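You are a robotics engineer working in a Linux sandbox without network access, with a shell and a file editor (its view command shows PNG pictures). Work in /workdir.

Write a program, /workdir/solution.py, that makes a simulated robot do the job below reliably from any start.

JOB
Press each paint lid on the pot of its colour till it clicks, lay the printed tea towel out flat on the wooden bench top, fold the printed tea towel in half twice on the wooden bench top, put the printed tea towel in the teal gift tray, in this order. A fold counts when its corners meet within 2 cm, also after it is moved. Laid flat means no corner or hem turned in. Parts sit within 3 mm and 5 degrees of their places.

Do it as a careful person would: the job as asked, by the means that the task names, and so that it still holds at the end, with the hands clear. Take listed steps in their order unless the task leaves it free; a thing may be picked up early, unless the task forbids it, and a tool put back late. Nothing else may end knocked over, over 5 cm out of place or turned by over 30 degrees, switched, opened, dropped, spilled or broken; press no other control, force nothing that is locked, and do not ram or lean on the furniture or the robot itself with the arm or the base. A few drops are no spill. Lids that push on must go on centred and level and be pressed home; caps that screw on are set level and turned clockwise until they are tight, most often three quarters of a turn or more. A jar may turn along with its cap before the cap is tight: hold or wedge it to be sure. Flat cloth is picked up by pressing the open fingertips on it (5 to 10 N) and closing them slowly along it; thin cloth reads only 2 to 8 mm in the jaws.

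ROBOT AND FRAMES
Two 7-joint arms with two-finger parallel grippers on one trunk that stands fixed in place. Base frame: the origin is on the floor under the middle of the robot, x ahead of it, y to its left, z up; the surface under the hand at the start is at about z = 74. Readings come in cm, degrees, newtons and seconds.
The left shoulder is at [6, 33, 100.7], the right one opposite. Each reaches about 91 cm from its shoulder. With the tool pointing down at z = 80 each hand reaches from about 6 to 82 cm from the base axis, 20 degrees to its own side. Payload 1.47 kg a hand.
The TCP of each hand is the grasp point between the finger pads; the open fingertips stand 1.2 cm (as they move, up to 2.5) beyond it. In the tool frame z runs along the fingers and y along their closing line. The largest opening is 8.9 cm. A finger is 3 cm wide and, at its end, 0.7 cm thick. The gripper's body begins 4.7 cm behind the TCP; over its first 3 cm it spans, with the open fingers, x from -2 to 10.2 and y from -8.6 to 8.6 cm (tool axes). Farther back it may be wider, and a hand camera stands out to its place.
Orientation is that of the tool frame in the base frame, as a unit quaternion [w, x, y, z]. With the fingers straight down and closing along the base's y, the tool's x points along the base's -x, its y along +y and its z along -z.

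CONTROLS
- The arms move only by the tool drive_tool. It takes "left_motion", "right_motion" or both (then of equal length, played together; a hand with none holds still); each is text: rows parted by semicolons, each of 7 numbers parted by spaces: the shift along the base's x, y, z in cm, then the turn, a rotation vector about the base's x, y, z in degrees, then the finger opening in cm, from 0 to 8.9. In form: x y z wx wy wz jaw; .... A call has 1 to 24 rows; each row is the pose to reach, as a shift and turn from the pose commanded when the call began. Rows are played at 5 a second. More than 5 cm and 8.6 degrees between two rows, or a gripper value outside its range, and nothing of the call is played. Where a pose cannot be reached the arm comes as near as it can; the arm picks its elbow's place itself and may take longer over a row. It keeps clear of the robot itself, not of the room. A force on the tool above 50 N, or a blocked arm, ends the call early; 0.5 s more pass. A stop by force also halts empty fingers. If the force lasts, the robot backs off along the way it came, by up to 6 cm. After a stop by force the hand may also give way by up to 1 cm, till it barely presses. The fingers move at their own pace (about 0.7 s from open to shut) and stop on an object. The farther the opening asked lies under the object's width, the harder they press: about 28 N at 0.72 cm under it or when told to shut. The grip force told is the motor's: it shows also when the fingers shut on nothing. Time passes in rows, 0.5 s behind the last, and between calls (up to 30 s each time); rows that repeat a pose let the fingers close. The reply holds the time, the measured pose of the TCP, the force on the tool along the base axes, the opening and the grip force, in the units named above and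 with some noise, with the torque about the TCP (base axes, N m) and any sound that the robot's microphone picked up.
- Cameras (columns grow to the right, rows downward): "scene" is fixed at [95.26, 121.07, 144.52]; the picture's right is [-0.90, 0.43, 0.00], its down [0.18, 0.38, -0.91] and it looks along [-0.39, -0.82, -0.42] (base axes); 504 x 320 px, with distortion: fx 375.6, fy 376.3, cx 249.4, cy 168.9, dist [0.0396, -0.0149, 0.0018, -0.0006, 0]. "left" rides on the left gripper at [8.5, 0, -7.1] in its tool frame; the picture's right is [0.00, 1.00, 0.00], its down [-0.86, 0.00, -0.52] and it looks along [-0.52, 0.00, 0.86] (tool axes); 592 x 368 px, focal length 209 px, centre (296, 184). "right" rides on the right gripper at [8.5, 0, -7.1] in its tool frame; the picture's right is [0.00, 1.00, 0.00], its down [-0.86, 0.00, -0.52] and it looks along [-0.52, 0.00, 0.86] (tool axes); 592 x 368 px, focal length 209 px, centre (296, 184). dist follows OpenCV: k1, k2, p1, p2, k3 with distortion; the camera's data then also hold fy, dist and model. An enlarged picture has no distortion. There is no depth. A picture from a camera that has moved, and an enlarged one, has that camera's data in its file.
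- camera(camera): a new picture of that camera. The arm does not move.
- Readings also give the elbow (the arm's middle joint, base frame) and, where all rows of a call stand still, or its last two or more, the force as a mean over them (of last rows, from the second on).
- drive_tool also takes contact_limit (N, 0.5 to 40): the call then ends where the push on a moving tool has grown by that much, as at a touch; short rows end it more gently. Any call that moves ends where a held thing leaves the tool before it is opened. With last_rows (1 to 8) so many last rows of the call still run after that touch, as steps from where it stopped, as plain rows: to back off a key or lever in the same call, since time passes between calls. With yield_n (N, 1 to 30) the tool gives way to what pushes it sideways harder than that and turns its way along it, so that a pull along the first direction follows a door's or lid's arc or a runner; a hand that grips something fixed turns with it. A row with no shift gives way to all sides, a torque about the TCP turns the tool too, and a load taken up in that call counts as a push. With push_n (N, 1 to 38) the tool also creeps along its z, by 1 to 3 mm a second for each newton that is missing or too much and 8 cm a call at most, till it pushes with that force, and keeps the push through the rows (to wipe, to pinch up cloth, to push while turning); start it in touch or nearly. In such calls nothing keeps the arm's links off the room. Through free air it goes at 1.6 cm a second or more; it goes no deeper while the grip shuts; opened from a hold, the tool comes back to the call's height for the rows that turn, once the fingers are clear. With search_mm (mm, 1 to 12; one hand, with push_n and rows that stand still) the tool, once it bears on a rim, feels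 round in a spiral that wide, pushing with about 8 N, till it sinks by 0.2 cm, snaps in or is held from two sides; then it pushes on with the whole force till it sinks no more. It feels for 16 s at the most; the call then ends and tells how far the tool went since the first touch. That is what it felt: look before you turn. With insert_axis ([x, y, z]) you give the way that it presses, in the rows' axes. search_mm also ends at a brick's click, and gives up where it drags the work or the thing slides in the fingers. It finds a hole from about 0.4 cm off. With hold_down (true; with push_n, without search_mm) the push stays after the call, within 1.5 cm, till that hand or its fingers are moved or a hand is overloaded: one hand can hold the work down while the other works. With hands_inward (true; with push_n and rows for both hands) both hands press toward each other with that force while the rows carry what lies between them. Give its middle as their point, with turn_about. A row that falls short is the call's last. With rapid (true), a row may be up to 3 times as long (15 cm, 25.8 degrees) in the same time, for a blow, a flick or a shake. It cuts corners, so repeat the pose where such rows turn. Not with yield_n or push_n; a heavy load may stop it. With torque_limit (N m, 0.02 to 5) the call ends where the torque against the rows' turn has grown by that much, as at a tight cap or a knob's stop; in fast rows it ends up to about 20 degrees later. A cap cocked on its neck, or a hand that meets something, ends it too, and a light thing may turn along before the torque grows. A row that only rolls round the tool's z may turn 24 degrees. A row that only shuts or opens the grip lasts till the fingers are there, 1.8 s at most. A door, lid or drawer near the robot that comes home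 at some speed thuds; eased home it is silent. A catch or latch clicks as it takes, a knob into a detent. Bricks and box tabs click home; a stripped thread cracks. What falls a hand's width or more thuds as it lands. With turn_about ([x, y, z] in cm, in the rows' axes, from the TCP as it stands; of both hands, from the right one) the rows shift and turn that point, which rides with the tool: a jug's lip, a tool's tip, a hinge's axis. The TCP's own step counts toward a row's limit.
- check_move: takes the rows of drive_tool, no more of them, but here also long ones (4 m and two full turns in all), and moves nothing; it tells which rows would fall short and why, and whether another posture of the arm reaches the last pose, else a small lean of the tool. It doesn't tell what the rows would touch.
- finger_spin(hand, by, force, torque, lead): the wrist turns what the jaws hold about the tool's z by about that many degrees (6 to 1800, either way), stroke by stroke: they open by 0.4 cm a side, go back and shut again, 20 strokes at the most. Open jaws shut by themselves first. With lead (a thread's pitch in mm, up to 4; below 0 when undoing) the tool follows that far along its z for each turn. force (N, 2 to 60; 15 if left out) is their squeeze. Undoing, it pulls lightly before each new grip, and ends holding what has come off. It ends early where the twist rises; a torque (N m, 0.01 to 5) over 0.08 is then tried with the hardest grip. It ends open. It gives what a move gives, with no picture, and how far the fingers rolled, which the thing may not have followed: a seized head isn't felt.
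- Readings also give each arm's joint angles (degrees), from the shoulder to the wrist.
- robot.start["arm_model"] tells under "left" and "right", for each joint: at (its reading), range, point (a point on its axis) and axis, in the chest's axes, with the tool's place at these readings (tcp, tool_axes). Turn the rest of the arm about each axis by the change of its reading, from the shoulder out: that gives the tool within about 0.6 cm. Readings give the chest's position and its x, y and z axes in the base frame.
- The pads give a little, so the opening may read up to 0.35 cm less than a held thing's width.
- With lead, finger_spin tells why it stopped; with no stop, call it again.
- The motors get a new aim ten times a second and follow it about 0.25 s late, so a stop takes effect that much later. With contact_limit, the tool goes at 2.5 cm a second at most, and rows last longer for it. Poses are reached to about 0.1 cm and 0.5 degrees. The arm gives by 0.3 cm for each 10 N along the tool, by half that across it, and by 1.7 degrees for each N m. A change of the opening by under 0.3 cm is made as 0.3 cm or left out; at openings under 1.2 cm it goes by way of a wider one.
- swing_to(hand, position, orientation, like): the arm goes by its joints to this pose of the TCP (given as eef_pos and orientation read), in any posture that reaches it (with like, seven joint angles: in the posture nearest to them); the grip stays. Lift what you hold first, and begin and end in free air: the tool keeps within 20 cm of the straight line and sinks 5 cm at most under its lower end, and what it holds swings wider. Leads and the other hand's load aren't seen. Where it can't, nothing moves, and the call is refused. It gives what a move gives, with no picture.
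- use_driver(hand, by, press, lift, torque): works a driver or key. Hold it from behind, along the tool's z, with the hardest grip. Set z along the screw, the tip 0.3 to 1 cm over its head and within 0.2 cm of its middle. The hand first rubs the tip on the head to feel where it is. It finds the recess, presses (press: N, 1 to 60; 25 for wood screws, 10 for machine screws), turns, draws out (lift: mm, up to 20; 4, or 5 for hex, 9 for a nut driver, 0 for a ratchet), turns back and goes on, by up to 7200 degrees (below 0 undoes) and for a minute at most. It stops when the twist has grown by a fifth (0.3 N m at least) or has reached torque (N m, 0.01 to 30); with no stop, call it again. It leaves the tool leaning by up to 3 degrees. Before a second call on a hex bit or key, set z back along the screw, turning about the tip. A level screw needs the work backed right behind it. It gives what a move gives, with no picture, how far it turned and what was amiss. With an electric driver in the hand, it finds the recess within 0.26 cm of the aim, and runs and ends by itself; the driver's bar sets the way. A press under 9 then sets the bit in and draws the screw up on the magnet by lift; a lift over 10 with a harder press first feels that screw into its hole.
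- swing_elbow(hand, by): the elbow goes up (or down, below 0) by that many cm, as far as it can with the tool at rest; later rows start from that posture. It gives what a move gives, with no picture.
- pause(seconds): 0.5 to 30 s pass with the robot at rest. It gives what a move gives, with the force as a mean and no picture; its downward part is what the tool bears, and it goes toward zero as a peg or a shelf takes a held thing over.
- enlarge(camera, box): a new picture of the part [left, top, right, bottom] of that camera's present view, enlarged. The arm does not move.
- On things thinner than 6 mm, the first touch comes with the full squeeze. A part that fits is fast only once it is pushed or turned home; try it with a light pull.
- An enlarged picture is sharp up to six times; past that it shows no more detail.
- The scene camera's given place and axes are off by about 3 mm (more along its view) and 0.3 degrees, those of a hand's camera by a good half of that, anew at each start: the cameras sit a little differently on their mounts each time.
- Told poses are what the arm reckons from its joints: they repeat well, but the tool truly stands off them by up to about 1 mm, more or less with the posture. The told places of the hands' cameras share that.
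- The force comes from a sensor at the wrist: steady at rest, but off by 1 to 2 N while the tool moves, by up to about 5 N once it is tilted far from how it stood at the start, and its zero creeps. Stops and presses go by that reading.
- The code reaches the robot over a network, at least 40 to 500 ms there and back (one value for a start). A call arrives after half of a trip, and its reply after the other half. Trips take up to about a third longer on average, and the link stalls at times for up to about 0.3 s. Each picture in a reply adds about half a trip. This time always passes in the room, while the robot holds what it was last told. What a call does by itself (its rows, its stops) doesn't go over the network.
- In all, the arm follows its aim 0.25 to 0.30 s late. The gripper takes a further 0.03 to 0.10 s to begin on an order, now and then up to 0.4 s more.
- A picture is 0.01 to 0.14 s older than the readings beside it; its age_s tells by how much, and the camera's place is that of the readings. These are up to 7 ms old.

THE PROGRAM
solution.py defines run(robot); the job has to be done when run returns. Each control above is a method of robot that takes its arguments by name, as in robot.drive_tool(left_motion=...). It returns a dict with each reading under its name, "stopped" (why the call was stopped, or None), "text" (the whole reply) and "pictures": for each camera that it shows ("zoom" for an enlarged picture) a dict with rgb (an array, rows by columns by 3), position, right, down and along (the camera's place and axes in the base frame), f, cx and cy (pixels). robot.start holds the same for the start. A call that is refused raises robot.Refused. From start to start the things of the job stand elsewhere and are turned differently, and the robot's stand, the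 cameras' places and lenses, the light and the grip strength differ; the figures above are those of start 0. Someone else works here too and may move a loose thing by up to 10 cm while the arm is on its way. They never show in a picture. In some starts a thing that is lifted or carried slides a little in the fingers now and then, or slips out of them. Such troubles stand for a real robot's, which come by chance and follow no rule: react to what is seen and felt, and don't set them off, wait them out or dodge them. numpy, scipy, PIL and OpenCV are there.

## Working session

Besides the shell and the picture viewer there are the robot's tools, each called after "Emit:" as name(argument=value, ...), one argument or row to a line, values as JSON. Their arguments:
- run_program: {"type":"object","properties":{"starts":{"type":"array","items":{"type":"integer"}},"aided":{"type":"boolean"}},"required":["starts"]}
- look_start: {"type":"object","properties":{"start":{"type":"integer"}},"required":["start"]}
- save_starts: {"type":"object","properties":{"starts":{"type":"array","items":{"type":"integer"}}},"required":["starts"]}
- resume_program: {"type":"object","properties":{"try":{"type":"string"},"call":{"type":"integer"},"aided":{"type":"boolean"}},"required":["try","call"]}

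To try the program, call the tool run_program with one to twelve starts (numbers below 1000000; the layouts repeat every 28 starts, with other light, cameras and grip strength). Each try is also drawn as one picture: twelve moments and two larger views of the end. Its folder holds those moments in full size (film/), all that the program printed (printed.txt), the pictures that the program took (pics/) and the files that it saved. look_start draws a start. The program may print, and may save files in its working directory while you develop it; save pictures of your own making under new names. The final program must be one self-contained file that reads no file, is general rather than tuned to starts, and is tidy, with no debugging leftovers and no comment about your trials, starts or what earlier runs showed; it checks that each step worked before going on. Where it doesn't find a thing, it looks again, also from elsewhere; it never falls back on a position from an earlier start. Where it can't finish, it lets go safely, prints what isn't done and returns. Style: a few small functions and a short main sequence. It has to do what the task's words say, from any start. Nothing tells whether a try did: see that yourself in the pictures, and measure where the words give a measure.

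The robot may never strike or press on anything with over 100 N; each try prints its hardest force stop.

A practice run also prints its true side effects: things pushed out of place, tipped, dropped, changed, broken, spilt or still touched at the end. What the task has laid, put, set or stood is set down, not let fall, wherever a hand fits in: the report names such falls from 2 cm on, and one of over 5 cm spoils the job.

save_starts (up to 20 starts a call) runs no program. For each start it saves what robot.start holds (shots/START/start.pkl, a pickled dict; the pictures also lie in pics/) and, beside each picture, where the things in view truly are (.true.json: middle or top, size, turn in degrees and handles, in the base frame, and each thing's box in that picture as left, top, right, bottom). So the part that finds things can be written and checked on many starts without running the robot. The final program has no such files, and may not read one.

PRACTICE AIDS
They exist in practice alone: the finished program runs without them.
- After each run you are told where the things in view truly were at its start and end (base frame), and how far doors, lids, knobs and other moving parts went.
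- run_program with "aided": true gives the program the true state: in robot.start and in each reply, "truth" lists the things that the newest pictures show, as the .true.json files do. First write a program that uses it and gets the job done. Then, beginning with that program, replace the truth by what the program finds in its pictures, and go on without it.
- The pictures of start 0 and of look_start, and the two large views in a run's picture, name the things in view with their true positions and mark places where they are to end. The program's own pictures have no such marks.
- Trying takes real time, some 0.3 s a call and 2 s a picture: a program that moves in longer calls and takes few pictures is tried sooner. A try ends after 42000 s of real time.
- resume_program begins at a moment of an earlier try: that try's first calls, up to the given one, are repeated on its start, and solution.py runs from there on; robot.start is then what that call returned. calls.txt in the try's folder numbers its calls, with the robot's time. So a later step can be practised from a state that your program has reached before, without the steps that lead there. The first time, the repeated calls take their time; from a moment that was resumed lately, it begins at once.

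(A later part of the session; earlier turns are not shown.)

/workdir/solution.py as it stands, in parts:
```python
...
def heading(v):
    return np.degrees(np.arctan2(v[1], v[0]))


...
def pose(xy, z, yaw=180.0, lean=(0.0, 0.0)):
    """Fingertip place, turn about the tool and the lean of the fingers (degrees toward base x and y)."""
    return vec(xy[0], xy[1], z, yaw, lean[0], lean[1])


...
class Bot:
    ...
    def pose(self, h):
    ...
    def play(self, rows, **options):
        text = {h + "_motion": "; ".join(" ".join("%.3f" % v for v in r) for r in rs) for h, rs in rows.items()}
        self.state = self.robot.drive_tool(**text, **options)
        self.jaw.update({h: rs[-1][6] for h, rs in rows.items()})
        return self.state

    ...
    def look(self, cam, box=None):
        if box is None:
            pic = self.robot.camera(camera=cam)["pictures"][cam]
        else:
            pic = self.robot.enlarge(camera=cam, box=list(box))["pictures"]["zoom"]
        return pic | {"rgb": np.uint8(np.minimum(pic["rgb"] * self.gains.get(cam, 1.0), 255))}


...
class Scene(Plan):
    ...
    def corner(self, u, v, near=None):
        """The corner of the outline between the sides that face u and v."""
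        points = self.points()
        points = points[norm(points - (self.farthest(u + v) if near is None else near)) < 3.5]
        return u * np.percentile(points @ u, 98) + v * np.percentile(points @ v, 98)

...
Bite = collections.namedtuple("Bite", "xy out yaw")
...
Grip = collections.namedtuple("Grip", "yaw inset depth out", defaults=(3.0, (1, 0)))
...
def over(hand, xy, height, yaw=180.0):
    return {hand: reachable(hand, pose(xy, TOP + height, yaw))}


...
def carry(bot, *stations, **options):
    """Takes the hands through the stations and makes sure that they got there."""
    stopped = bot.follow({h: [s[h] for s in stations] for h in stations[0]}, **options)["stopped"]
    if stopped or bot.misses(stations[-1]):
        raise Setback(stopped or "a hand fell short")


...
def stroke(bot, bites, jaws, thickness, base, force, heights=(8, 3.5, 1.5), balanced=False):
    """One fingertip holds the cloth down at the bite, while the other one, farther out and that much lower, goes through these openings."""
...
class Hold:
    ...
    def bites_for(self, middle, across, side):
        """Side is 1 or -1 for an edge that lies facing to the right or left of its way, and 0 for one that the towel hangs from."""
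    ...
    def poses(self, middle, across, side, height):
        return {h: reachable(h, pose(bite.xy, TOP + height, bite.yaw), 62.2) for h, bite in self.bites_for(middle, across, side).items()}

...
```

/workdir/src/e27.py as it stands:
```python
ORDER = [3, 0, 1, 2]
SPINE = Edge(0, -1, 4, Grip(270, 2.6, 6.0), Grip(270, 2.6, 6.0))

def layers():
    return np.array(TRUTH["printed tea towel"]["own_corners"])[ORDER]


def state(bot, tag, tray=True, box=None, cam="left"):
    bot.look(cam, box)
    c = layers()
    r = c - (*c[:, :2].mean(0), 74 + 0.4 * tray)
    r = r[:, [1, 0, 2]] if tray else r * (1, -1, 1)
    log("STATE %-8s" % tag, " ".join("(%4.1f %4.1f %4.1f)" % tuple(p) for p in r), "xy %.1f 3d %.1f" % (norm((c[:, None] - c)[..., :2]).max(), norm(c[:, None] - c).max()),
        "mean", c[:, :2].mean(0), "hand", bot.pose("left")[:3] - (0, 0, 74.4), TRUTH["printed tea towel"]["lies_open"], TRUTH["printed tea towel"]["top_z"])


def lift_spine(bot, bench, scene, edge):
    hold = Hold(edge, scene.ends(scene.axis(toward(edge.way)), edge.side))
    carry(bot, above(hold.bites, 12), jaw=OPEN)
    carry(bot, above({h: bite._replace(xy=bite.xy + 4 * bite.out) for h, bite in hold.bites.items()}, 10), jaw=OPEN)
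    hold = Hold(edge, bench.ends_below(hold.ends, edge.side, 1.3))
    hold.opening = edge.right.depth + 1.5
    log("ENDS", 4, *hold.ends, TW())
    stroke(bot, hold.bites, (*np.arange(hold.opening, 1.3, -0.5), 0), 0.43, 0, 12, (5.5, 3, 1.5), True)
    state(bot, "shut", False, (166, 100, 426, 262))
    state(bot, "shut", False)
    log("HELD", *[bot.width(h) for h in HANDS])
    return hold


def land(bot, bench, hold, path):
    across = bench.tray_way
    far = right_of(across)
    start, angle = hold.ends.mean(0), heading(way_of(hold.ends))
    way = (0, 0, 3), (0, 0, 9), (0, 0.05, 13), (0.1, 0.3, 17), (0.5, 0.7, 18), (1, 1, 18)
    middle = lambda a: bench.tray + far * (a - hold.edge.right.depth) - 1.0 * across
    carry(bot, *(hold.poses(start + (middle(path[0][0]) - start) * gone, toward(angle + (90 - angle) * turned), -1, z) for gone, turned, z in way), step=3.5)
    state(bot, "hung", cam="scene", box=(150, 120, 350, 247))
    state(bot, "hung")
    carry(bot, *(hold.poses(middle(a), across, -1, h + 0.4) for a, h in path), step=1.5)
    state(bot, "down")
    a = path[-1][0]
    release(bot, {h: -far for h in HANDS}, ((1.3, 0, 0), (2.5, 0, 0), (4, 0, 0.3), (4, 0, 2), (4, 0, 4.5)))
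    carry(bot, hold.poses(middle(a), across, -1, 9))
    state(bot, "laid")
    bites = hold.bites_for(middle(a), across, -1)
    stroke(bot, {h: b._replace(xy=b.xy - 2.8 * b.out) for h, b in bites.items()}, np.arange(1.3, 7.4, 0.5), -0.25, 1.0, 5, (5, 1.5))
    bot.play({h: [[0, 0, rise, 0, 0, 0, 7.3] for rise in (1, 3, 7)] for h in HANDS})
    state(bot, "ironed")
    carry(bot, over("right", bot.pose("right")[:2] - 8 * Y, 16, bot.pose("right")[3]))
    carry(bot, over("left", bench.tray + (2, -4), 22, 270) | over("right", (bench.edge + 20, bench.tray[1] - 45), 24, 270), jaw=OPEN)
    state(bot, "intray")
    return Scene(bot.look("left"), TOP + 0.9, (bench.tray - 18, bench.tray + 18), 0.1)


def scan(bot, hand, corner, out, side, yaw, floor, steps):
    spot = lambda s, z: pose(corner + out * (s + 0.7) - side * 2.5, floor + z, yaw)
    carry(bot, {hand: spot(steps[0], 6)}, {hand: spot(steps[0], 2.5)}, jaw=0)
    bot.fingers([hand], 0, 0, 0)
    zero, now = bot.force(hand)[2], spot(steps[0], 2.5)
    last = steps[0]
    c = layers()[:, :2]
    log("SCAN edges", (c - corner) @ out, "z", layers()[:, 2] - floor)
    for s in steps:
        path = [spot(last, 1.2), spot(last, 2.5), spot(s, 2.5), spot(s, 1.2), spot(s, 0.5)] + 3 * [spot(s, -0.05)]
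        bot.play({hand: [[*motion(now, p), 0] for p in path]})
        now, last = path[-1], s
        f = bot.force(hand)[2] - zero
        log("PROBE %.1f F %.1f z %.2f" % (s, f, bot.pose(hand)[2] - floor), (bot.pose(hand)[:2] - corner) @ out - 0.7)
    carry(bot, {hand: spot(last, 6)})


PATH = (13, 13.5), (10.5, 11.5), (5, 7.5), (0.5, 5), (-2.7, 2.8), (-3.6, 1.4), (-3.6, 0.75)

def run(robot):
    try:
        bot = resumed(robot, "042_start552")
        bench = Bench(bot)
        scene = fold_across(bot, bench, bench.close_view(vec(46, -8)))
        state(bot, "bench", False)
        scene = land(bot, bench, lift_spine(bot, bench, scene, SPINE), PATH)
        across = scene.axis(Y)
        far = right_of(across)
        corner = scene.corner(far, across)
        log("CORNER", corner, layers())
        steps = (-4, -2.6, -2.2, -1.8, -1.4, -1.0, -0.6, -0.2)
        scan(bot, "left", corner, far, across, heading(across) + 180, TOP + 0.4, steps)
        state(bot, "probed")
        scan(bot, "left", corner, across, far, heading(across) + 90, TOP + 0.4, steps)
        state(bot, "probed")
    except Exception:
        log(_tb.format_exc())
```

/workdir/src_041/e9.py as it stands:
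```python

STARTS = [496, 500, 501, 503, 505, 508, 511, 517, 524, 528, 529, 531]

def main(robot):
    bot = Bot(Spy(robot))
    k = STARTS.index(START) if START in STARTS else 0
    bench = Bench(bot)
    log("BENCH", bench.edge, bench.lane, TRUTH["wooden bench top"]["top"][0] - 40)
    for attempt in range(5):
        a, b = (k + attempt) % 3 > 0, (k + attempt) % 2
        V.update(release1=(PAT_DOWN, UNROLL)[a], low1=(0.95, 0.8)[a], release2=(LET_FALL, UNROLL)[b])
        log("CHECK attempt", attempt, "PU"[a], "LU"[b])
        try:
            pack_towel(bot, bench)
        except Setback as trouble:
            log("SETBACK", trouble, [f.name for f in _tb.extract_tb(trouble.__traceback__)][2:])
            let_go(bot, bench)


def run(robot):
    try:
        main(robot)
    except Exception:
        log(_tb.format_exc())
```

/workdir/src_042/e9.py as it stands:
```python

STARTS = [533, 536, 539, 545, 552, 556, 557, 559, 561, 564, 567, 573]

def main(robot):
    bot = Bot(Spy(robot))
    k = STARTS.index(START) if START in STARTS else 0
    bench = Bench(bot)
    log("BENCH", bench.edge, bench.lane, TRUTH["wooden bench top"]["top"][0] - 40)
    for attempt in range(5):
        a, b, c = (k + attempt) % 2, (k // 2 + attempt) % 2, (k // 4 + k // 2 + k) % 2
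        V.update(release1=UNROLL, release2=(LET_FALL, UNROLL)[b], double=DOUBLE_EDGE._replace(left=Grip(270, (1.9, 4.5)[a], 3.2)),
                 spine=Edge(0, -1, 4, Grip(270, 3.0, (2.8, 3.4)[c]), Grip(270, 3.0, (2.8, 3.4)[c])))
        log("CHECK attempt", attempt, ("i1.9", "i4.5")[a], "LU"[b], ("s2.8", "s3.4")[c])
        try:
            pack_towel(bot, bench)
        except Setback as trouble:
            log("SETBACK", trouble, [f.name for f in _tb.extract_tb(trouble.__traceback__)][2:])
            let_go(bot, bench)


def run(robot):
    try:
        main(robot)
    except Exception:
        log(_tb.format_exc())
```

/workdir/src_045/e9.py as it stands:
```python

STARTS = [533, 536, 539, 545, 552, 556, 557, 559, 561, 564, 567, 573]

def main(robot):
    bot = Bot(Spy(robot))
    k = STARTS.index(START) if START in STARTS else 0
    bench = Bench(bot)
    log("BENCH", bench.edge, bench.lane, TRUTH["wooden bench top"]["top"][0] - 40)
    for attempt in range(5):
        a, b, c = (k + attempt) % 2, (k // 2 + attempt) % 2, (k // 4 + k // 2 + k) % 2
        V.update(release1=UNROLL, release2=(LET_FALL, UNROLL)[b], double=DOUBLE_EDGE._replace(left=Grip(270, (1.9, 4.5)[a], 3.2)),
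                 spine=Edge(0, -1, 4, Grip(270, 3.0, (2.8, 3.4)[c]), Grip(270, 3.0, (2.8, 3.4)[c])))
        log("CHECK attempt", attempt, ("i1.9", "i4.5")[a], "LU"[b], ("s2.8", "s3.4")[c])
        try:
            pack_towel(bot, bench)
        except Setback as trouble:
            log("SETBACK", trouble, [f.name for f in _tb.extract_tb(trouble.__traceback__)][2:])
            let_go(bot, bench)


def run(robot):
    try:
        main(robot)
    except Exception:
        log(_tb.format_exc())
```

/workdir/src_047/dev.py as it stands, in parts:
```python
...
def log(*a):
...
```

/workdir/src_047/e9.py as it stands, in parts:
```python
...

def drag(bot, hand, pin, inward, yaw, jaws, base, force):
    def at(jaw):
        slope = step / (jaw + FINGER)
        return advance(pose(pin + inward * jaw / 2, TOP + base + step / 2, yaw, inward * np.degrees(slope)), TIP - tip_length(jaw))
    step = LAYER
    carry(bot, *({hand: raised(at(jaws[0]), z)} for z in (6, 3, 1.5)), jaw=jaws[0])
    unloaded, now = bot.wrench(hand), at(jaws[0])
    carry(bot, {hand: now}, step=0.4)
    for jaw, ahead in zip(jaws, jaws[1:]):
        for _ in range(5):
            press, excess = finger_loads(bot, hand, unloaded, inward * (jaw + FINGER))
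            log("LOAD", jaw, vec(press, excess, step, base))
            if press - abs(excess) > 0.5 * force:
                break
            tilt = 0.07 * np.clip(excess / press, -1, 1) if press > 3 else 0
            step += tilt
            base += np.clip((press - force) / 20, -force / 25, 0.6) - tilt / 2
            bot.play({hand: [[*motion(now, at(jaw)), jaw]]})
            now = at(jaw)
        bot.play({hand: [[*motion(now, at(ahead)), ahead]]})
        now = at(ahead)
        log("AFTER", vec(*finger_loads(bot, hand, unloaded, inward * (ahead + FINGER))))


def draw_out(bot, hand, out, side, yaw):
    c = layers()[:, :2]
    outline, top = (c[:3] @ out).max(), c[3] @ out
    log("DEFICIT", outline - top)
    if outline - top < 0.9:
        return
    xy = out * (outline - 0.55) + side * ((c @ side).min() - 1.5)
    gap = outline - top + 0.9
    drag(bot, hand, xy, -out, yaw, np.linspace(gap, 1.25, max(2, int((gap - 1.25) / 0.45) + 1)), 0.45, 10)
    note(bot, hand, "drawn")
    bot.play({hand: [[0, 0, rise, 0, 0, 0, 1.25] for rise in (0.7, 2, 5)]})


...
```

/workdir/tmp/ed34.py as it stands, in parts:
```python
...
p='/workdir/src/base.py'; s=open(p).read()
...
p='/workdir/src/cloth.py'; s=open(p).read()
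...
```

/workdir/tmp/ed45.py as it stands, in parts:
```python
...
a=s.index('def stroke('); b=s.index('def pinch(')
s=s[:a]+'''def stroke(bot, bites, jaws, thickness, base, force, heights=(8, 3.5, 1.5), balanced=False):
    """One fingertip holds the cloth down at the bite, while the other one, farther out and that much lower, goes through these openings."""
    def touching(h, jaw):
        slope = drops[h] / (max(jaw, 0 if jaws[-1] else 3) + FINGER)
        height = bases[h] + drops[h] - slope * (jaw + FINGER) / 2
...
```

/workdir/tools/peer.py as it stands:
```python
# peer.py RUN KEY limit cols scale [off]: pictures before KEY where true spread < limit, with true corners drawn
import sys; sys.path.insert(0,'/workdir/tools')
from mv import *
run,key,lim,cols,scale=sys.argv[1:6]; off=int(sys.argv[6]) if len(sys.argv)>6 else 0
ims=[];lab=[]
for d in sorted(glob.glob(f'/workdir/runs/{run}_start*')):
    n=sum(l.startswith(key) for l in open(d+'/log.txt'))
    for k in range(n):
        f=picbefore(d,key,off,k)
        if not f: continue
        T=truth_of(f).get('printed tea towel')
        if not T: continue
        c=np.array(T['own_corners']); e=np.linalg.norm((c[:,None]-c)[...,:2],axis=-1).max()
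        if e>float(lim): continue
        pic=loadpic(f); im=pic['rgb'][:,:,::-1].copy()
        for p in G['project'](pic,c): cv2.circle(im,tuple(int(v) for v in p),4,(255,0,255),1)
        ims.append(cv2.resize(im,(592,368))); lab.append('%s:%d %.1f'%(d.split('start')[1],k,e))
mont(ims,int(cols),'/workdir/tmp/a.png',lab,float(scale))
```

```bash
cd /workdir; cat > tmp/d11.py <<'E'
# fold-2 bite: reach of B and T beyond the pin (far hand) vs outcome
import re,glob,numpy as np,sys
def tw(l): return np.array([list(map(float,t.split())) for t in re.findall(r'\(([-\d. ]+)\)',l.split('TW')[1].split('xy')[0])])
rows=[]
for d in sorted(sum((glob.glob(f'/workdir/runs/{r}_start*') for r in sys.argv[1].split(',')),[])):
    L=open(d+'/log.txt').read().split('\n'); o=None; e=None; cur=None
    for i,l in enumerate(L):
        if l.startswith('VIEW_flat'):
            cur=None
            if l.split()[2]=='True':
                c=tw(l); m=c.mean(0); o=[int(np.argmax((c-m)[:,:2]@v)) for v in ((1,-1),(-1,-1),(-1,1),(1,1))]
        if l.startswith('ENDS'): e=l if l.startswith('ENDS 2') else None; rs=[]; sh=None
        if e and ' l n=' in l and l.startswith('#'): rs.append(l)
        if l.startswith('PRESS') and e and not sh and rs: pr=rs[-1]
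        if l.startswith('SHUT'): sh=l
        if l.startswith('HELD') and e and o:
            c=tw(l)[o]; c0=tw(e)[o]
            m=re.search(r' l n=\d+ (\[.*?\]) F(\[.*?\]) w([\d.]+)',pr); p=np.array(eval(m.group(1))); F=eval(m.group(2)); w=float(m.group(3))
            u=np.array([np.cos(np.radians(p[3]+90)),np.sin(np.radians(p[3]+90))]); u*=np.sign(u[1]); a=np.array([u[1],-u[0]])
            if u[1]<0.9: e=None; continue
            pin=p[:2]-u*w/2
            s=tw(sh)[o] if sh else c0*0
            cur=dict(n=d[-12:].replace('start',''),k=e.split()[2][:3],held=''.join('1' if z>4 else '-' for z in c[2:,2]),out=((c0[2:,:2]-pin)@u).round(1),al=((c0[2:,:2]-pin)@a).round(1),z=c0[2:,2],sz=s[2:,2],w=l.split()[2],res=None); rows.append(cur); e=None
        if cur and l.startswith(('JUDGE','CORNERS 1','ENDS 4')) and cur['res'] is None and 'TW (' in l:
            c=tw(l)[o]; cur['res']=((c[3]-c[2])[:2]*(1,-1)).round(1),c[2:,2]
for r in sorted(rows,key=lambda r:r['out'][1]-r['out'][0]):
    print(r['n'],r['k'].ljust(3),'a %4.1f'%(r['out'][1]-r['out'][0]),'T,B out',r['out'],'al',r['al'],'z',r['z'],'shut z',r['sz'],r['held'],r['w'],'L4-L3',*(r['res'] or ()))
E
python tmp/d11.py 030,034,042,045,046,047,048,049,050 | cut -c1-170
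```

```text
047_612 0   a -0.7 T,B out [3.6 2.9] al [0.4 1.8] z [1.6 0.6] shut z [2.  0.1] 1- 0.23 L4-L3
034_293 0   a -0.5 T,B out [2.9 2.4] al [-0.6  1.1] z [1.8 0.1] shut z [2.5 0.1] 11 0.25 L4-L3 [ 0.3 -2.8] [0.3 0.7]
047_595 0   a -0.2 T,B out [3.5 3.3] al [1.  1.2] z [0.9 0.9] shut z [2.3 0.7] 11 0.24 L4-L3 [-0.4 -3.2] [0.1 0.6]
034_284 0   a -0.1 T,B out [2.6 2.5] al [0.1 1.2] z [0.4 0.3] shut z [1.5 0. ] 1- 0.15 L4-L3
047_584 0   a -0.1 T,B out [3.5 3.4] al [1.  1.6] z [0.8 1.3] shut z [0.5 0.4] 1- 0.96 L4-L3
047_601 0   a -0.1 T,B out [2.7 2.6] al [0.8 1.2] z [0.7 0.7] shut z [2.9 1.2] 11 0.24 L4-L3 [-0.3 -1.9] [0.5 0.7]
047_613 0.4 a -0.1 T,B out [3.7 3.6] al [0.8 0.4] z [0.9 0.6] shut z [1.1 0.3] 11 0.27 L4-L3 [-0.7 -1.3] [0.9 0.7]
047_613 0   a -0.1 T,B out [3.3 3.2] al [1.  1.2] z [1.2 1. ] shut z [2.2 0.3] 1- 0.21 L4-L3
030_225 0   a  0.0 T,B out [3.4 3.4] al [1.3 1.3] z [1.1 0.9] shut z [0. 0.] 11 0.2 L4-L3 [-0.6 -1.8] [1.2 1. ]
047_580 0   a  0.0 T,B out [3.2 3.2] al [-0.5  1.2] z [2.2 0.1] shut z [2.9 0.2] 11 0.41 L4-L3 [ 0.  -1.3] [0.1 1.2]
047_608 0   a  0.1 T,B out [3.4 3.5] al [0.8 1.4] z [0.7 0.8] shut z [2.6 1. ] 11 0.2 L4-L3 [ 0.1 -1.6] [1.4 1.1]
047_589 0   a  0.2 T,B out [3.2 3.4] al [1.1 0.9] z [0.9 0.8] shut z [1.2 0.9] 11 1.13 L4-L3 [-1.5 -0. ] [1.4 1.2]
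047_592 0   a  0.2 T,B out [3.1 3.3] al [0.7 1.1] z [0.5 0.4] shut z [3.1 0.1] 11 0.39 L4-L3 [-3.4 -0.2] [0.7 1.6]
030_244 0   a  0.2 T,B out [3.4 3.6] al [1.8 1.6] z [1.4 1. ] shut z [0. 0.] 11 0.24 L4-L3 [-1.8 -0.7] [1.1 0.9]
034_305 0   a  0.2 T,B out [1.9 2.1] al [0.9 1.2] z [0.9 0.8] shut z [1.4 0.6] 11 0.24 L4-L3 [ 0.  -1.5] [1.  0.9]
042_552 0   a  0.3 T,B out [2.6 2.9] al [1.2 1.6] z [1.6 0.8] shut z [3.  0.1] 11 0.32 L4-L3 [-0.2 -2.6] [0.8 2.3]
030_272 0   a  0.3 T,B out [2.9 3.2] al [1.6 1.1] z [0.7 0.6] shut z [0. 0.] 11 0.24 L4-L3 [-0.9 -1.2] [1.7 1. ]
047_585 0   a  0.4 T,B out [3.1 3.5] al [0.3 1.1] z [0.5 1.2] shut z [1.5 0.1] 11 0.72 L4-L3 [ 0.9 -1. ] [0.9 1.4]
047_595 0   a  0.4 T,B out [3.1 3.5] al [0.8 1.4] z [0.8 1.1] shut z [0.7 0.2] 11 0.64 L4-L3 [-0.1 -0.5] [1.3 1.5]
034_281 0   a  0.5 T,B out [1.3 1.8] al [0.1 1.8] z [1.4 1.1] shut z [1.7 0.2] 1- 0.19 L4-L3
034_304 0   a  0.5 T,B out [2.4 2.9] al [1.6 1.4] z [1.1 1.1] shut z [1.6 0.5] 11 0.23 L4-L3 [-0.4 -1. ] [0.7 0.9]
034_312 0   a  0.5 T,B out [2.2 2.7] al [0.8 1.2] z [1.7 0.4] shut z [1.2 0.2] 1- 0.27 L4-L3
042_557 0   a  0.5 T,B out [2.9 3.4] al [2.5 3.9] z [1.9 0.1] shut z [1.1 0.1] 11 0.76 L4-L3 [-0.2 -1.7] [2.  2.3]
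042_567 0   a  0.5 T,B out [2.8 3.3] al [4.2 4.2] z [0.5 0.5] shut z [2.7 1.1] 11 1.04 L4-L3 [-19.5 -16.4] [1.2 0.9]
042_556 0   a  0.6 T,B out [2.7 3.3] al [3.8 4. ] z [1.7 1.7] shut z [1.8 1.9] 11 0.95 L4-L3 [-17.4 -21.4] [1.2 1. ]
047_612 0.4 a  0.6 T,B out [3.3 3.9] al [0.3 0.7] z [1.8 0.1] shut z [2.3 0.3] 11 0.39 L4-L3 [ 0.  -1.9] [0.6 1.6]
042_561 0   a  0.7 T,B out [3.1 3.8] al [1.  1.3] z [0.6 0.5] shut z [1.9 1.5] 11 1.08 L4-L3 [-18.7 -22.2] [1.6 1.1]
042_567 0   a  0.7 T,B out [2.7 3.4] al [0.6 1.3] z [1.6 1.2] shut z [2.5 1. ] 11 0.32 L4-L3 [-3.3 -3.7] [0.6 2.8]
034_307 0   a  0.7 T,B out [1.8 2.5] al [0.6 1.1] z [2.6 0.1] shut z [1.2 0.4] 11 0.4 L4-L3 [-3.  -0.6] [0.8 2.2]
034_315 0   a  0.7 T,B out [1.5 2.2] al [0.5 0.9] z [1.6 1. ] shut z [1.2 1.1] 11 0.24 L4-L3 [ 0.7 -1.8] [0.4 1.2]
042_559 0   a  0.7 T,B out [2.3 3. ] al [3.8 4.1] z [2.1 0.1] shut z [3.1 0.2] 11 0.79 L4-L3 [-0.9 -2.3] [0.1 2.8]
042_564 0   a  0.7 T,B out [2.8 3.5] al [4.  4.2] z [1.6 1.4] shut z [2.7 2.1] 11 0.84 L4-L3 [ 1.  -0.9] [0.5 1.3]
034_284 0.4 a  0.8 T,B out [2.5 3.3] al [ 1.1 -0.7] z [0.2 0.3] shut z [1.4 0.8] 11 0.34 L4-L3 [-1.2 -0.5] [1.2 1.1]
047_584 0.4 a  0.8 T,B out [3.3 4.1] al [0.7 0.5] z [0.3 0.5] shut z [0.4 0.6] 11 0.36 L4-L3 [-0.9 -1.7] [1.7 0.8]
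034_281 0.4 a  0.8 T,B out [1.8 2.6] al [0.2 0.8] z [1.9 0.5] shut z [1.7 1.5] 11 0.26 L4-L3 [-0.3 -1.5] [0.4 1. ]
042_536 0   a  0.9 T,B out [2.2 3.1] al [2.1 1.2] z [1.7 0.1] shut z [1.5 0.2] 11 0.4 L4-L3 [-2.4 -1. ] [1.  2.1]
042_539 0   a  0.9 T,B out [2.4 3.3] al [4.4 3.3] z [0.1 0.1] shut z [2.5 0.1] 11 0.32 L4-L3 [-1.9 -0.6] [2.5 3.1]
042_545 0   a  0.9 T,B out [2.5 3.4] al [4.2 4.3] z [0.8 0.9] shut z [2.5 1.2] 11 0.34 L4-L3 [-1.6 -6.9] [2.1 0.8]
047_587 0   a  0.9 T,B out [1.9 2.8] al [0.6 1.2] z [0.6 0.6] shut z [1.5 0.1] 11 0.19 L4-L3 [ 0.  -0.3] [0.8 1.2]
034_312 0.4 a  1.0 T,B out [2.4 3.4] al [1.9 0.2] z [0.4 0.3] shut z [1.5 0.1] 1- 0.24 L4-L3 [-15.6 -16.8] [1.  3.1]
042_533 0   a  1.0 T,B out [2.5 3.5] al [1.2 1.3] z [2.  0.4] shut z [1.8 0.1] 11 0.23 L4-L3 [-0.7 -2.2] [0.1 1.7]
034_300 0   a  1.0 T,B out [1.2 2.2] al [1.1 1.3] z [1.4 1.2] shut z [0.4 1.1] 11 0.2 L4-L3 [ 0.1 -0.3] [0.4 0.8]
047_587 0   a  1.1 T,B out [2.1 3.2] al [1.5 0.6] z [0.1 0.3] shut z [0.4 0.6] 11 0.25 L4-L3 [-1.7 -1.2] [1.5 1. ]
042_557 0   a  1.5 T,B out [2.1 3.6] al [ 1.6 -0.3] z [0.4 0.5] shut z [1.5 0.7] 11 0.21 L4-L3 [-2.8 -0.7] [0.6 0.7]
042_539 0   a  1.7 T,B out [1.3 3. ] al [1.1 1.2] z [4.1 1.2] shut z [1.7 1.3] 11 0.32 L4-L3 [-3.7  0.5] [0.2 2.5]
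042_552 0   a  1.7 T,B out [1.7 3.4] al [4.4 2.7] z [1.2 0.1] shut z [2.  1.1] 11 0.36 L4-L3 [-2.8  0.9] [0.1 1.2]
```

```bash
cd /workdir; python tools/peer.py 047 PEER 3.5 4 0.62; python - <<'E'
import cv2; print(cv2.imread('/workdir/tmp/a.png').shape)
E
```

```text
(1140, 1468, 3)
```

View /workdir/tmp/a.png

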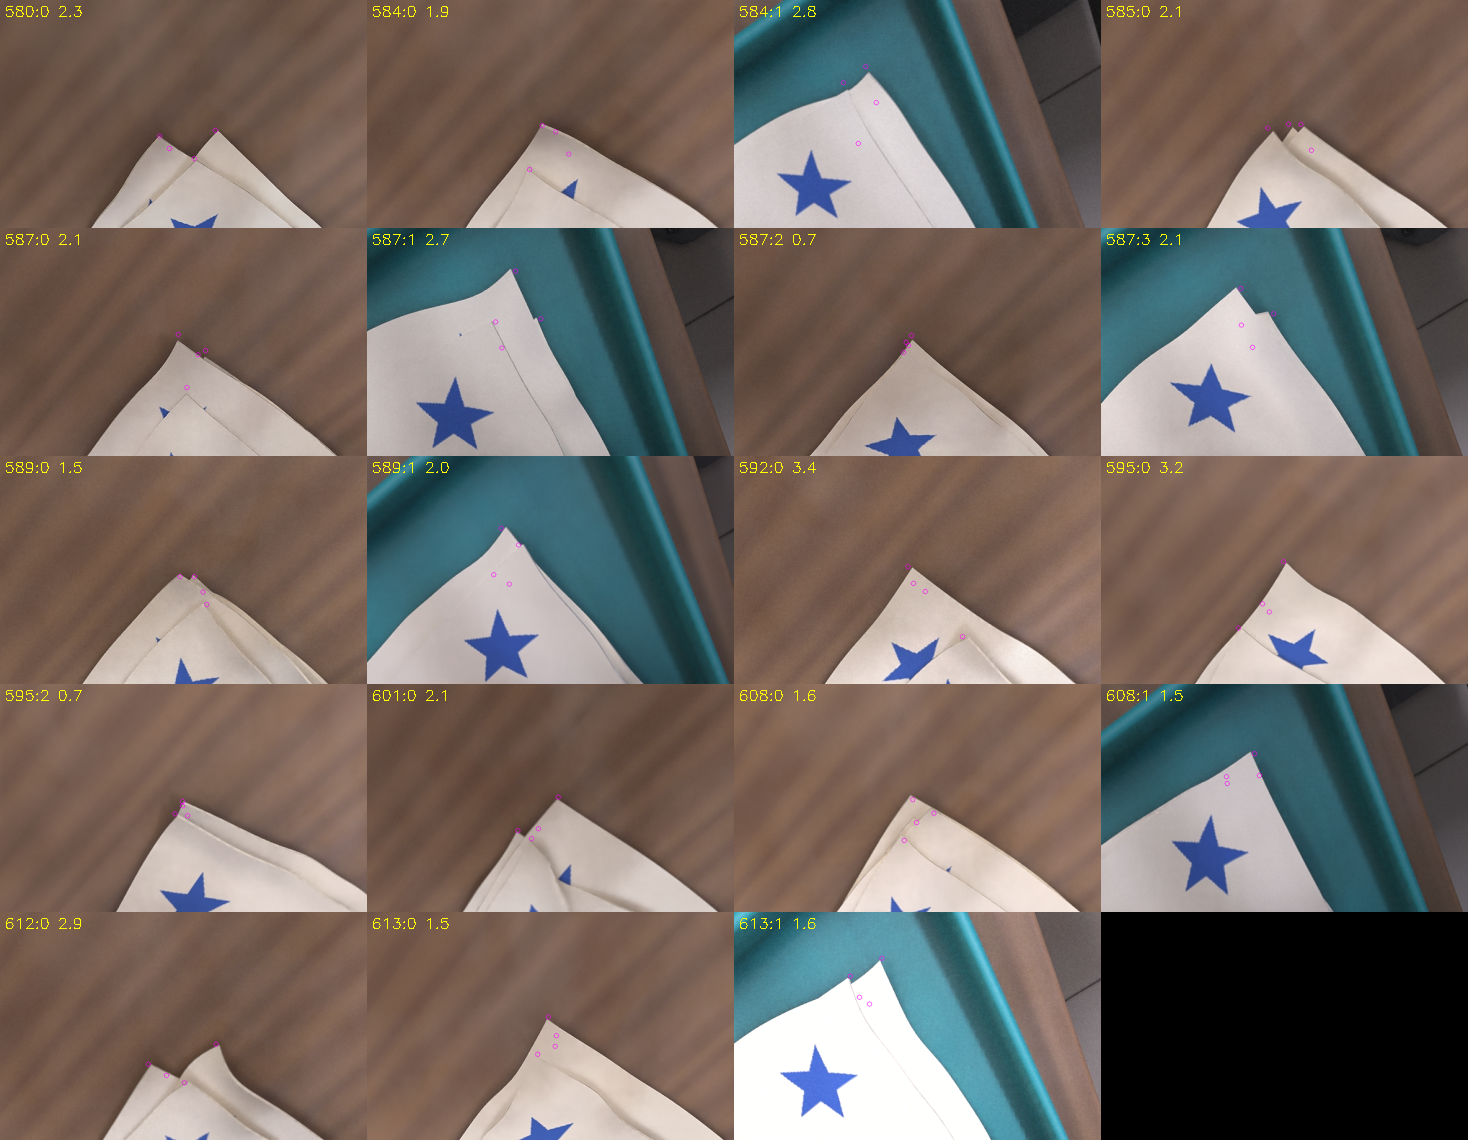

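```bash
cd /workdir; python - <<'E'
s=open('src/e27.py').read()
s=s.replace("Grip(270, 2.6, 6.0), Grip(270, 2.6, 6.0)","Grip(270, 2.6, 5.3), Grip(270, 2.6, 5.3)")
a=s.index('    state(bot, "hung", cam="scene"'); b=s.index('    state(bot, "hung")\n')
s=s[:a]+s[b:]
a=s.index('    carry(bot, *(hold.poses(middle(a), across, -1, h + 0.4) for a, h in path)'); b=s.index('    state(bot, "down")')
s=s[:a]+'''    for part in (path[:3], path[3:5], path[5:]):
        carry(bot, *(hold.poses(middle(a), across, -1, h + 0.4) for a, h in part), step=1.2)
        note(bot, "land")
'''+s[b:]
a=s.index('    bites = hold.bites_for(middle(a), across, -1)'); b=s.index('    carry(bot, over("right", bot.pose("right")[:2] - 8 * Y')
s=s[:a]+s[b:]
s=s.replace('''def state(bot, tag, tray=True, box=None, cam="left"):
    bot.look(cam, box)
''','''def state(bot, tag, tray=True, box=None, cam="left"):
    bot.look(cam, box)
    note(bot, tag, tray)


def note(bot, tag, tray=True):
''')
s=s.replace('''    state(bot, "shut", False)
''','')
s=s.replace("PATH = (13, 13.5), (10.5, 11.5), (5, 7.5), (0.5, 5), (-2.7, 2.8), (-3.6, 1.4), (-3.6, 0.75)","PATH = (8.2, 16), (8.0, 13.6), (5.4, 12), (3.9, 10), (-0.1, 6), (-3.1, 3), (-4.4, 1.2), (-4.5, 0.75)")
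s=s.replace('over("left", bench.tray + (2, -4), 22, 270)','over("left", bench.tray + (0, -6), 24, 270)')
a=s.index('        steps = (-4, -2.6'); b=s.index('    except Exception:')
s=s[:a]+'''        spine = scene.corner(-far, across)
        yaw = heading(across) + 180
        for at, jaws in ((1.6, np.arange(5.4, 8.9, 0.55)), (9.0, np.arange(5.4, 8.9, 0.55))):
            stroke(bot, {"left": Bite(spine + far * at - 2.2 * across, far, yaw)}, jaws, 0.001, 0.85, 9, (6, 3, 1.5), True)
            note(bot, "worm")
            bot.play({"left": [[0, 0, rise, 0, 0, 0, jaws[-1]] for rise in (1, 3, 6)]})
            state(bot, "wormed")
        c = layers()[:, :2]
        outline, top = (c[:3] @ far).max(), c[3] @ far
        xy = far * (outline - 0.55) + across * ((c @ across).min() - 1.5)
        gap = outline - top + 2.0
        drag(bot, "left", xy, -far, yaw, np.linspace(gap, 1.25, max(2, int((gap - 1.25) / 0.6) + 1)), 0.85, 10)
        note(bot, "drag")
        bot.play({"left": [[0, 0, rise, 0, 0, 0, 1.25] for rise in (0.7, 2, 5)]})
        state(bot, "dragged")
'''+s[b:]
e=open('src/e9.py').read()
s=s.replace('def scan(',e[e.index('def drag('):e.index('def draw_out(')]+'def scan(')
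open('src/e28.py','w').write(s)
E
tools/mk.sh e28; python -c "import ast;ast.parse(open('solution.py').read())"; sed -n '/^def land/,/^def drag/p' src/e28.py
```

```text
def land(bot, bench, hold, path):
    across = bench.tray_way
    far = right_of(across)
    start, angle = hold.ends.mean(0), heading(way_of(hold.ends))
    way = (0, 0, 3), (0, 0, 9), (0, 0.05, 13), (0.1, 0.3, 17), (0.5, 0.7, 18), (1, 1, 18)
    middle = lambda a: bench.tray + far * (a - hold.edge.right.depth) - 1.0 * across
    carry(bot, *(hold.poses(start + (middle(path[0][0]) - start) * gone, toward(angle + (90 - angle) * turned), -1, z) for gone, turned, z in way), step=3.5)
    state(bot, "hung")
    for part in (path[:3], path[3:5], path[5:]):
        carry(bot, *(hold.poses(middle(a), across, -1, h + 0.4) for a, h in part), step=1.2)
        note(bot, "land")
    state(bot, "down")
    a = path[-1][0]
    release(bot, {h: -far for h in HANDS}, ((1.3, 0, 0), (2.5, 0, 0), (4, 0, 0.3), (4, 0, 2), (4, 0, 4.5)))
    carry(bot, hold.poses(middle(a), across, -1, 9))
    state(bot, "laid")
    carry(bot, over("right", bot.pose("right")[:2] - 8 * Y, 16, bot.pose("right")[3]))
    carry(bot, over("left", bench.tray + (0, -6), 24, 270) | over("right", (bench.edge + 20, bench.tray[1] - 45), 24, 270), jaw=OPEN)
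    state(bot, "intray")
    return Scene(bot.look("left"), TOP + 0.9, (bench.tray - 18, bench.tray + 18), 0.1)


def drag(bot, hand, pin, inward, yaw, jaws, base, force):
```

Emit:
resume_program(
  try="042_start552",
  call=131,
  aided=true,
)

```text
start 552: the program ran to its end; ended at 366 s after 87 calls; force stops 0; side effects: none; picture: runs/051_start552/film.png
truly, at the start (base frame, cm): red paint lid middle [38.6, -46.7, 75.5], turned 157.0 degrees; yellow paint lid middle [27.2, -64.2, 74.6], turned 158.0 degrees; green paint lid middle [45.4, -44.8, 75.3], turned 11.0 degrees; blue paint lid middle [43.3, -54.0, 75.5], turned 9.0 degrees; orange paint lid middle [26.3, -47.2, 75.3], turned -168.0 degrees; black paint lid middle [23.5, -57.1, 74.6], turned -3.0 degrees; printed tea towel middle [62.5, 30.0, 76.0], its own corners [[67.8, 36.0, 74.1], [60.4, 36.1, 74.1], [64.1, 31.7, 74.8], [66.2, 35.6, 75.3]], 21% lying open; wooden bench top top [62.3, -12.8, 74.0], turned 90.0 degrees; towel tray top [34.6, 30.4, 74.4], turned -91.0 degrees; teal gift tray middle [34.6, 30.4, 75.7], turned -91.0 degrees; lid board middle [36.3, -49.8, 74.4], turned -90.0 degrees; paint set middle [55.3, -48.8, 76.1], turned -90.0 degrees
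truly, at the end (base frame, cm): red paint lid middle [38.6, -46.7, 75.5], turned 157.0 degrees; yellow paint lid middle [27.2, -64.2, 74.6], turned 158.0 degrees; green paint lid middle [45.4, -44.8, 75.3], turned 11.0 degrees; blue paint lid middle [43.3, -54.0, 75.5], turned 9.0 degrees; orange paint lid middle [26.3, -47.2, 75.3], turned -168.0 degrees; black paint lid middle [23.5, -57.1, 74.6], turned -3.0 degrees; printed tea towel middle [34.0, 29.3, 75.0], its own corners [[42.5, 39.8, 74.5], [43.0, 41.0, 74.5], [42.9, 41.6, 75.0], [42.0, 39.5, 74.5]], 25% lying open; wooden bench top top [62.3, -12.8, 74.0], turned 90.0 degrees; towel tray top [34.6, 30.4, 74.4], turned -91.0 degrees; teal gift tray middle [34.6, 30.4, 75.7], turned -91.0 degrees; lid board middle [36.3, -49.8, 74.4], turned -90.0 degrees; paint set middle [55.3, -48.8, 76.1], turned -90.0 degrees
```

```bash
cd /workdir; grep -v "^#" runs/051_start552/log.txt | cut -c1-200 | tail -48; ls runs/051_start552/pics | grep png | tail -12 | tr '\n' ' '
```

```text
LOOSE TW (59.6 -14.8 0.2) (60.2 -15.3 0.7) (60.1 -12.6 2.3) (59.6 -14.7 0.1) xy 2.7 xyz 3.1 open 0.27 top 2.7
LOAD [1.3, 0.08, -0.14, 0.6] [0.3, 5.98, -0.14, 0.6]
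LOAD [3.0, -1.71, -0.14, 0.49] [2.1, 1.9, -0.14, 0.46]
LOAD [3.0, -2.73, -0.14, 0.47] [2.8, -2.7, -0.14, 0.39]
PRESS
TRAYSEEN [34.4, 30.37] [30.07, 22.59] 88.64 [34.6, 30.4, 74.4] -91.0
FOLDED [26.29, 18.77] 467.84 TW (59.5 -14.7 0.2) (60.2 -15.1 0.6) (60.4 -13.9 1.8) (59.6 -14.5 0.1) xy 1.2 xyz 2.0 open 0.27 top 2.6
STATE bench    (-0.3 -0.0  0.1) (-0.4  0.2  0.2) ( 0.3  0.6  0.6) ( 0.5 -0.6  1.8) xy 1.2 3d 2.0 mean [59.92, -14.55] hand [48.01, 32.36, 41.71] 0.27 76.6
ENDS 4 [59.92, 2.7] [34.41, 0.41] TW (59.5 -14.7 0.2) (60.2 -15.1 0.6) (60.4 -13.9 1.8) (59.6 -14.5 0.1) xy 1.2 xyz 2.0 open 0.27 top 2.6
LOAD [0.1, 0.06, 0.52, 0.05] [0.3, -0.7, 0.52, 0.05]
LOAD [5.9, 3.3, 0.52, -0.43] [6.6, 2.21, 0.52, -0.43]
LOAD [10.7, 4.88, 0.47, -0.71] [10.1, -0.44, 0.49, -0.68]
LOAD [10.9, 4.7, 0.42, -0.75] [11.2, -0.63, 0.49, -0.78]
LOAD [10.4, 0.83, 0.39, -0.79] [11.4, -1.05, 0.49, -0.82]
PRESS
AFTER [11.2, -17.82] [10.9, -17.25]
STATE shut     (-0.4 -0.0  0.1) (-0.4  0.1  0.2) ( 0.3  0.6  0.6) ( 0.5 -0.7  1.8) xy 1.3 3d 2.0 mean [60.0, -15.1] hand [57.91, -2.98, 0.01] 0.22 77.5
HELD 1.15 1.0
STATE hung     (-0.8 -0.6  3.3) (-0.9 -0.5  3.8) ( 0.2 -0.2  3.6) ( 1.5  1.3  5.4) xy 3.0 3d 3.6 mean [42.3, 40.2] hand [42.31, 39.48, 16.79] 0.07 94.5
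STATE land     (-0.7 -0.9  0.1) (-0.8 -0.1  0.1) ( 0.2 -0.0  0.1) ( 1.3  1.1  1.9) xy 2.8 3d 3.4 mean [42.22, 40.3] hand [40.08, 39.52, 11.97] 0.09 89.7
STATE land     (-1.0 -0.8  0.1) (-0.9 -0.1  0.2) ( 0.4  1.0  0.1) ( 1.4 -0.0  0.8) xy 2.5 3d 2.6 mean [42.32, 40.48] hand [34.5, 39.5, 6.0] 0.16 83.7
STATE land     (-1.0 -0.6  0.1) (-0.9  0.1  0.1) ( 0.5  0.6  0.1) ( 1.3 -0.1  0.8) xy 2.4 3d 2.5 mean [42.0, 40.58] hand [30.39, 39.85, 1.07] 0.2 78.8
STATE down     (-1.0 -0.6  0.1) (-0.9  0.1  0.1) ( 0.5  0.6  0.1) ( 1.3 -0.1  0.8) xy 2.4 3d 2.5 mean [42.0, 40.58] hand [30.39, 39.85, 1.07] 0.2 78.8
STATE laid     (-1.0 -0.4  0.1) (-0.8  0.2  0.1) ( 0.5  0.5  0.1) ( 1.3 -0.2  0.9) xy 2.3 3d 2.4 mean [41.53, 40.7] hand [30.14, 39.68, 8.6] 0.25 77.2
STATE intray   (-1.0 -0.4  0.1) (-0.8  0.2  0.1) ( 0.5  0.5  0.1) ( 1.3 -0.2  0.9) xy 2.3 3d 2.4 mean [41.53, 40.7] hand [34.42, 24.51, 23.54] 0.25 77.2
CORNER [42.15, 38.82] [[41.1, 39.7, 74.5], [41.7, 39.9, 74.5], [42.0, 41.2, 74.5], [41.3, 42.0, 75.3]]
LOAD [6.8, -7.05, 0.0, 0.9]
LOAD [5.0, -3.25, 0.09, 0.74]
LOAD [6.9, -0.15, 0.15, 0.52]
PRESS
AFTER [6.4, -2.74]
STATE worm     (-1.0 -0.5  0.1) (-0.8  0.1  0.1) ( 0.5  0.5  0.1) ( 1.3 -0.2  0.9) xy 2.3 3d 2.5 mean [42.08, 40.5] hand [31.15, 36.56, -0.85] 0.26 77.3
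STATE wormed   (-1.0 -0.5  0.1) (-0.8  0.1  0.1) ( 0.5  0.5  0.1) ( 1.3 -0.2  0.9) xy 2.3 3d 2.5 mean [42.08, 40.5] hand [31.23, 36.5, 5.02] 0.26 77.3
LOAD [1.7, -0.21, 0.0, 0.9]
LOAD [7.4, 0.78, 0.0, 0.54]
PRESS
AFTER [5.2, -4.07]
STATE worm     (-1.0 -0.4  0.1) (-0.8  0.1  0.1) ( 0.5  0.5  0.1) ( 1.2 -0.3  0.8) xy 2.2 3d 2.3 mean [42.08, 40.48] hand [38.41, 36.88, -0.91] 0.26 77.3
STATE wormed   (-1.0 -0.4  0.1) (-0.7  0.1  0.1) ( 0.4  0.5  0.1) ( 1.2 -0.3  0.9) xy 2.2 3d 2.3 mean [42.08, 40.47] hand [38.57, 36.82, 4.86] 0.26 77.3
LOAD 2.77 [0.4, -1.31, 0.13, 0.85]
LOAD 2.77 [5.9, -0.7, 0.13, 0.45]
AFTER [5.0, 2.01]
LOAD 2.01 [5.0, 2.01, 0.13, 0.45]
LOAD 2.01 [10.5, 5.8, 0.16, 0.19]
LOAD 2.01 [10.2, 3.33, 0.2, 0.19]
AFTER [12.6, -2.43]
STATE drag     (-0.8 -0.7  0.0) (-0.6 -0.2  0.1) ( 0.6  0.3  0.1) ( 0.9  0.5  0.5) xy 2.1 3d 2.1 mean [42.45, 40.42] hand [41.64, 37.97, 0.42] 0.25 77.3
STATE dragged  (-1.0 -0.6  0.1) (-0.7 -0.1  0.1) ( 0.5  0.4  0.1) ( 1.1  0.3  0.6) xy 2.3 3d 2.3 mean [42.6, 40.48] hand [41.5, 37.93, 5.01] 0.25 77.3
206_left.png 209_left.png 210_right.png 219_zoom.png 221_left.png 226_left.png 229_left.png 232_left.png 233_left.png 241_left.png 247_left.png 257_left.png 
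```

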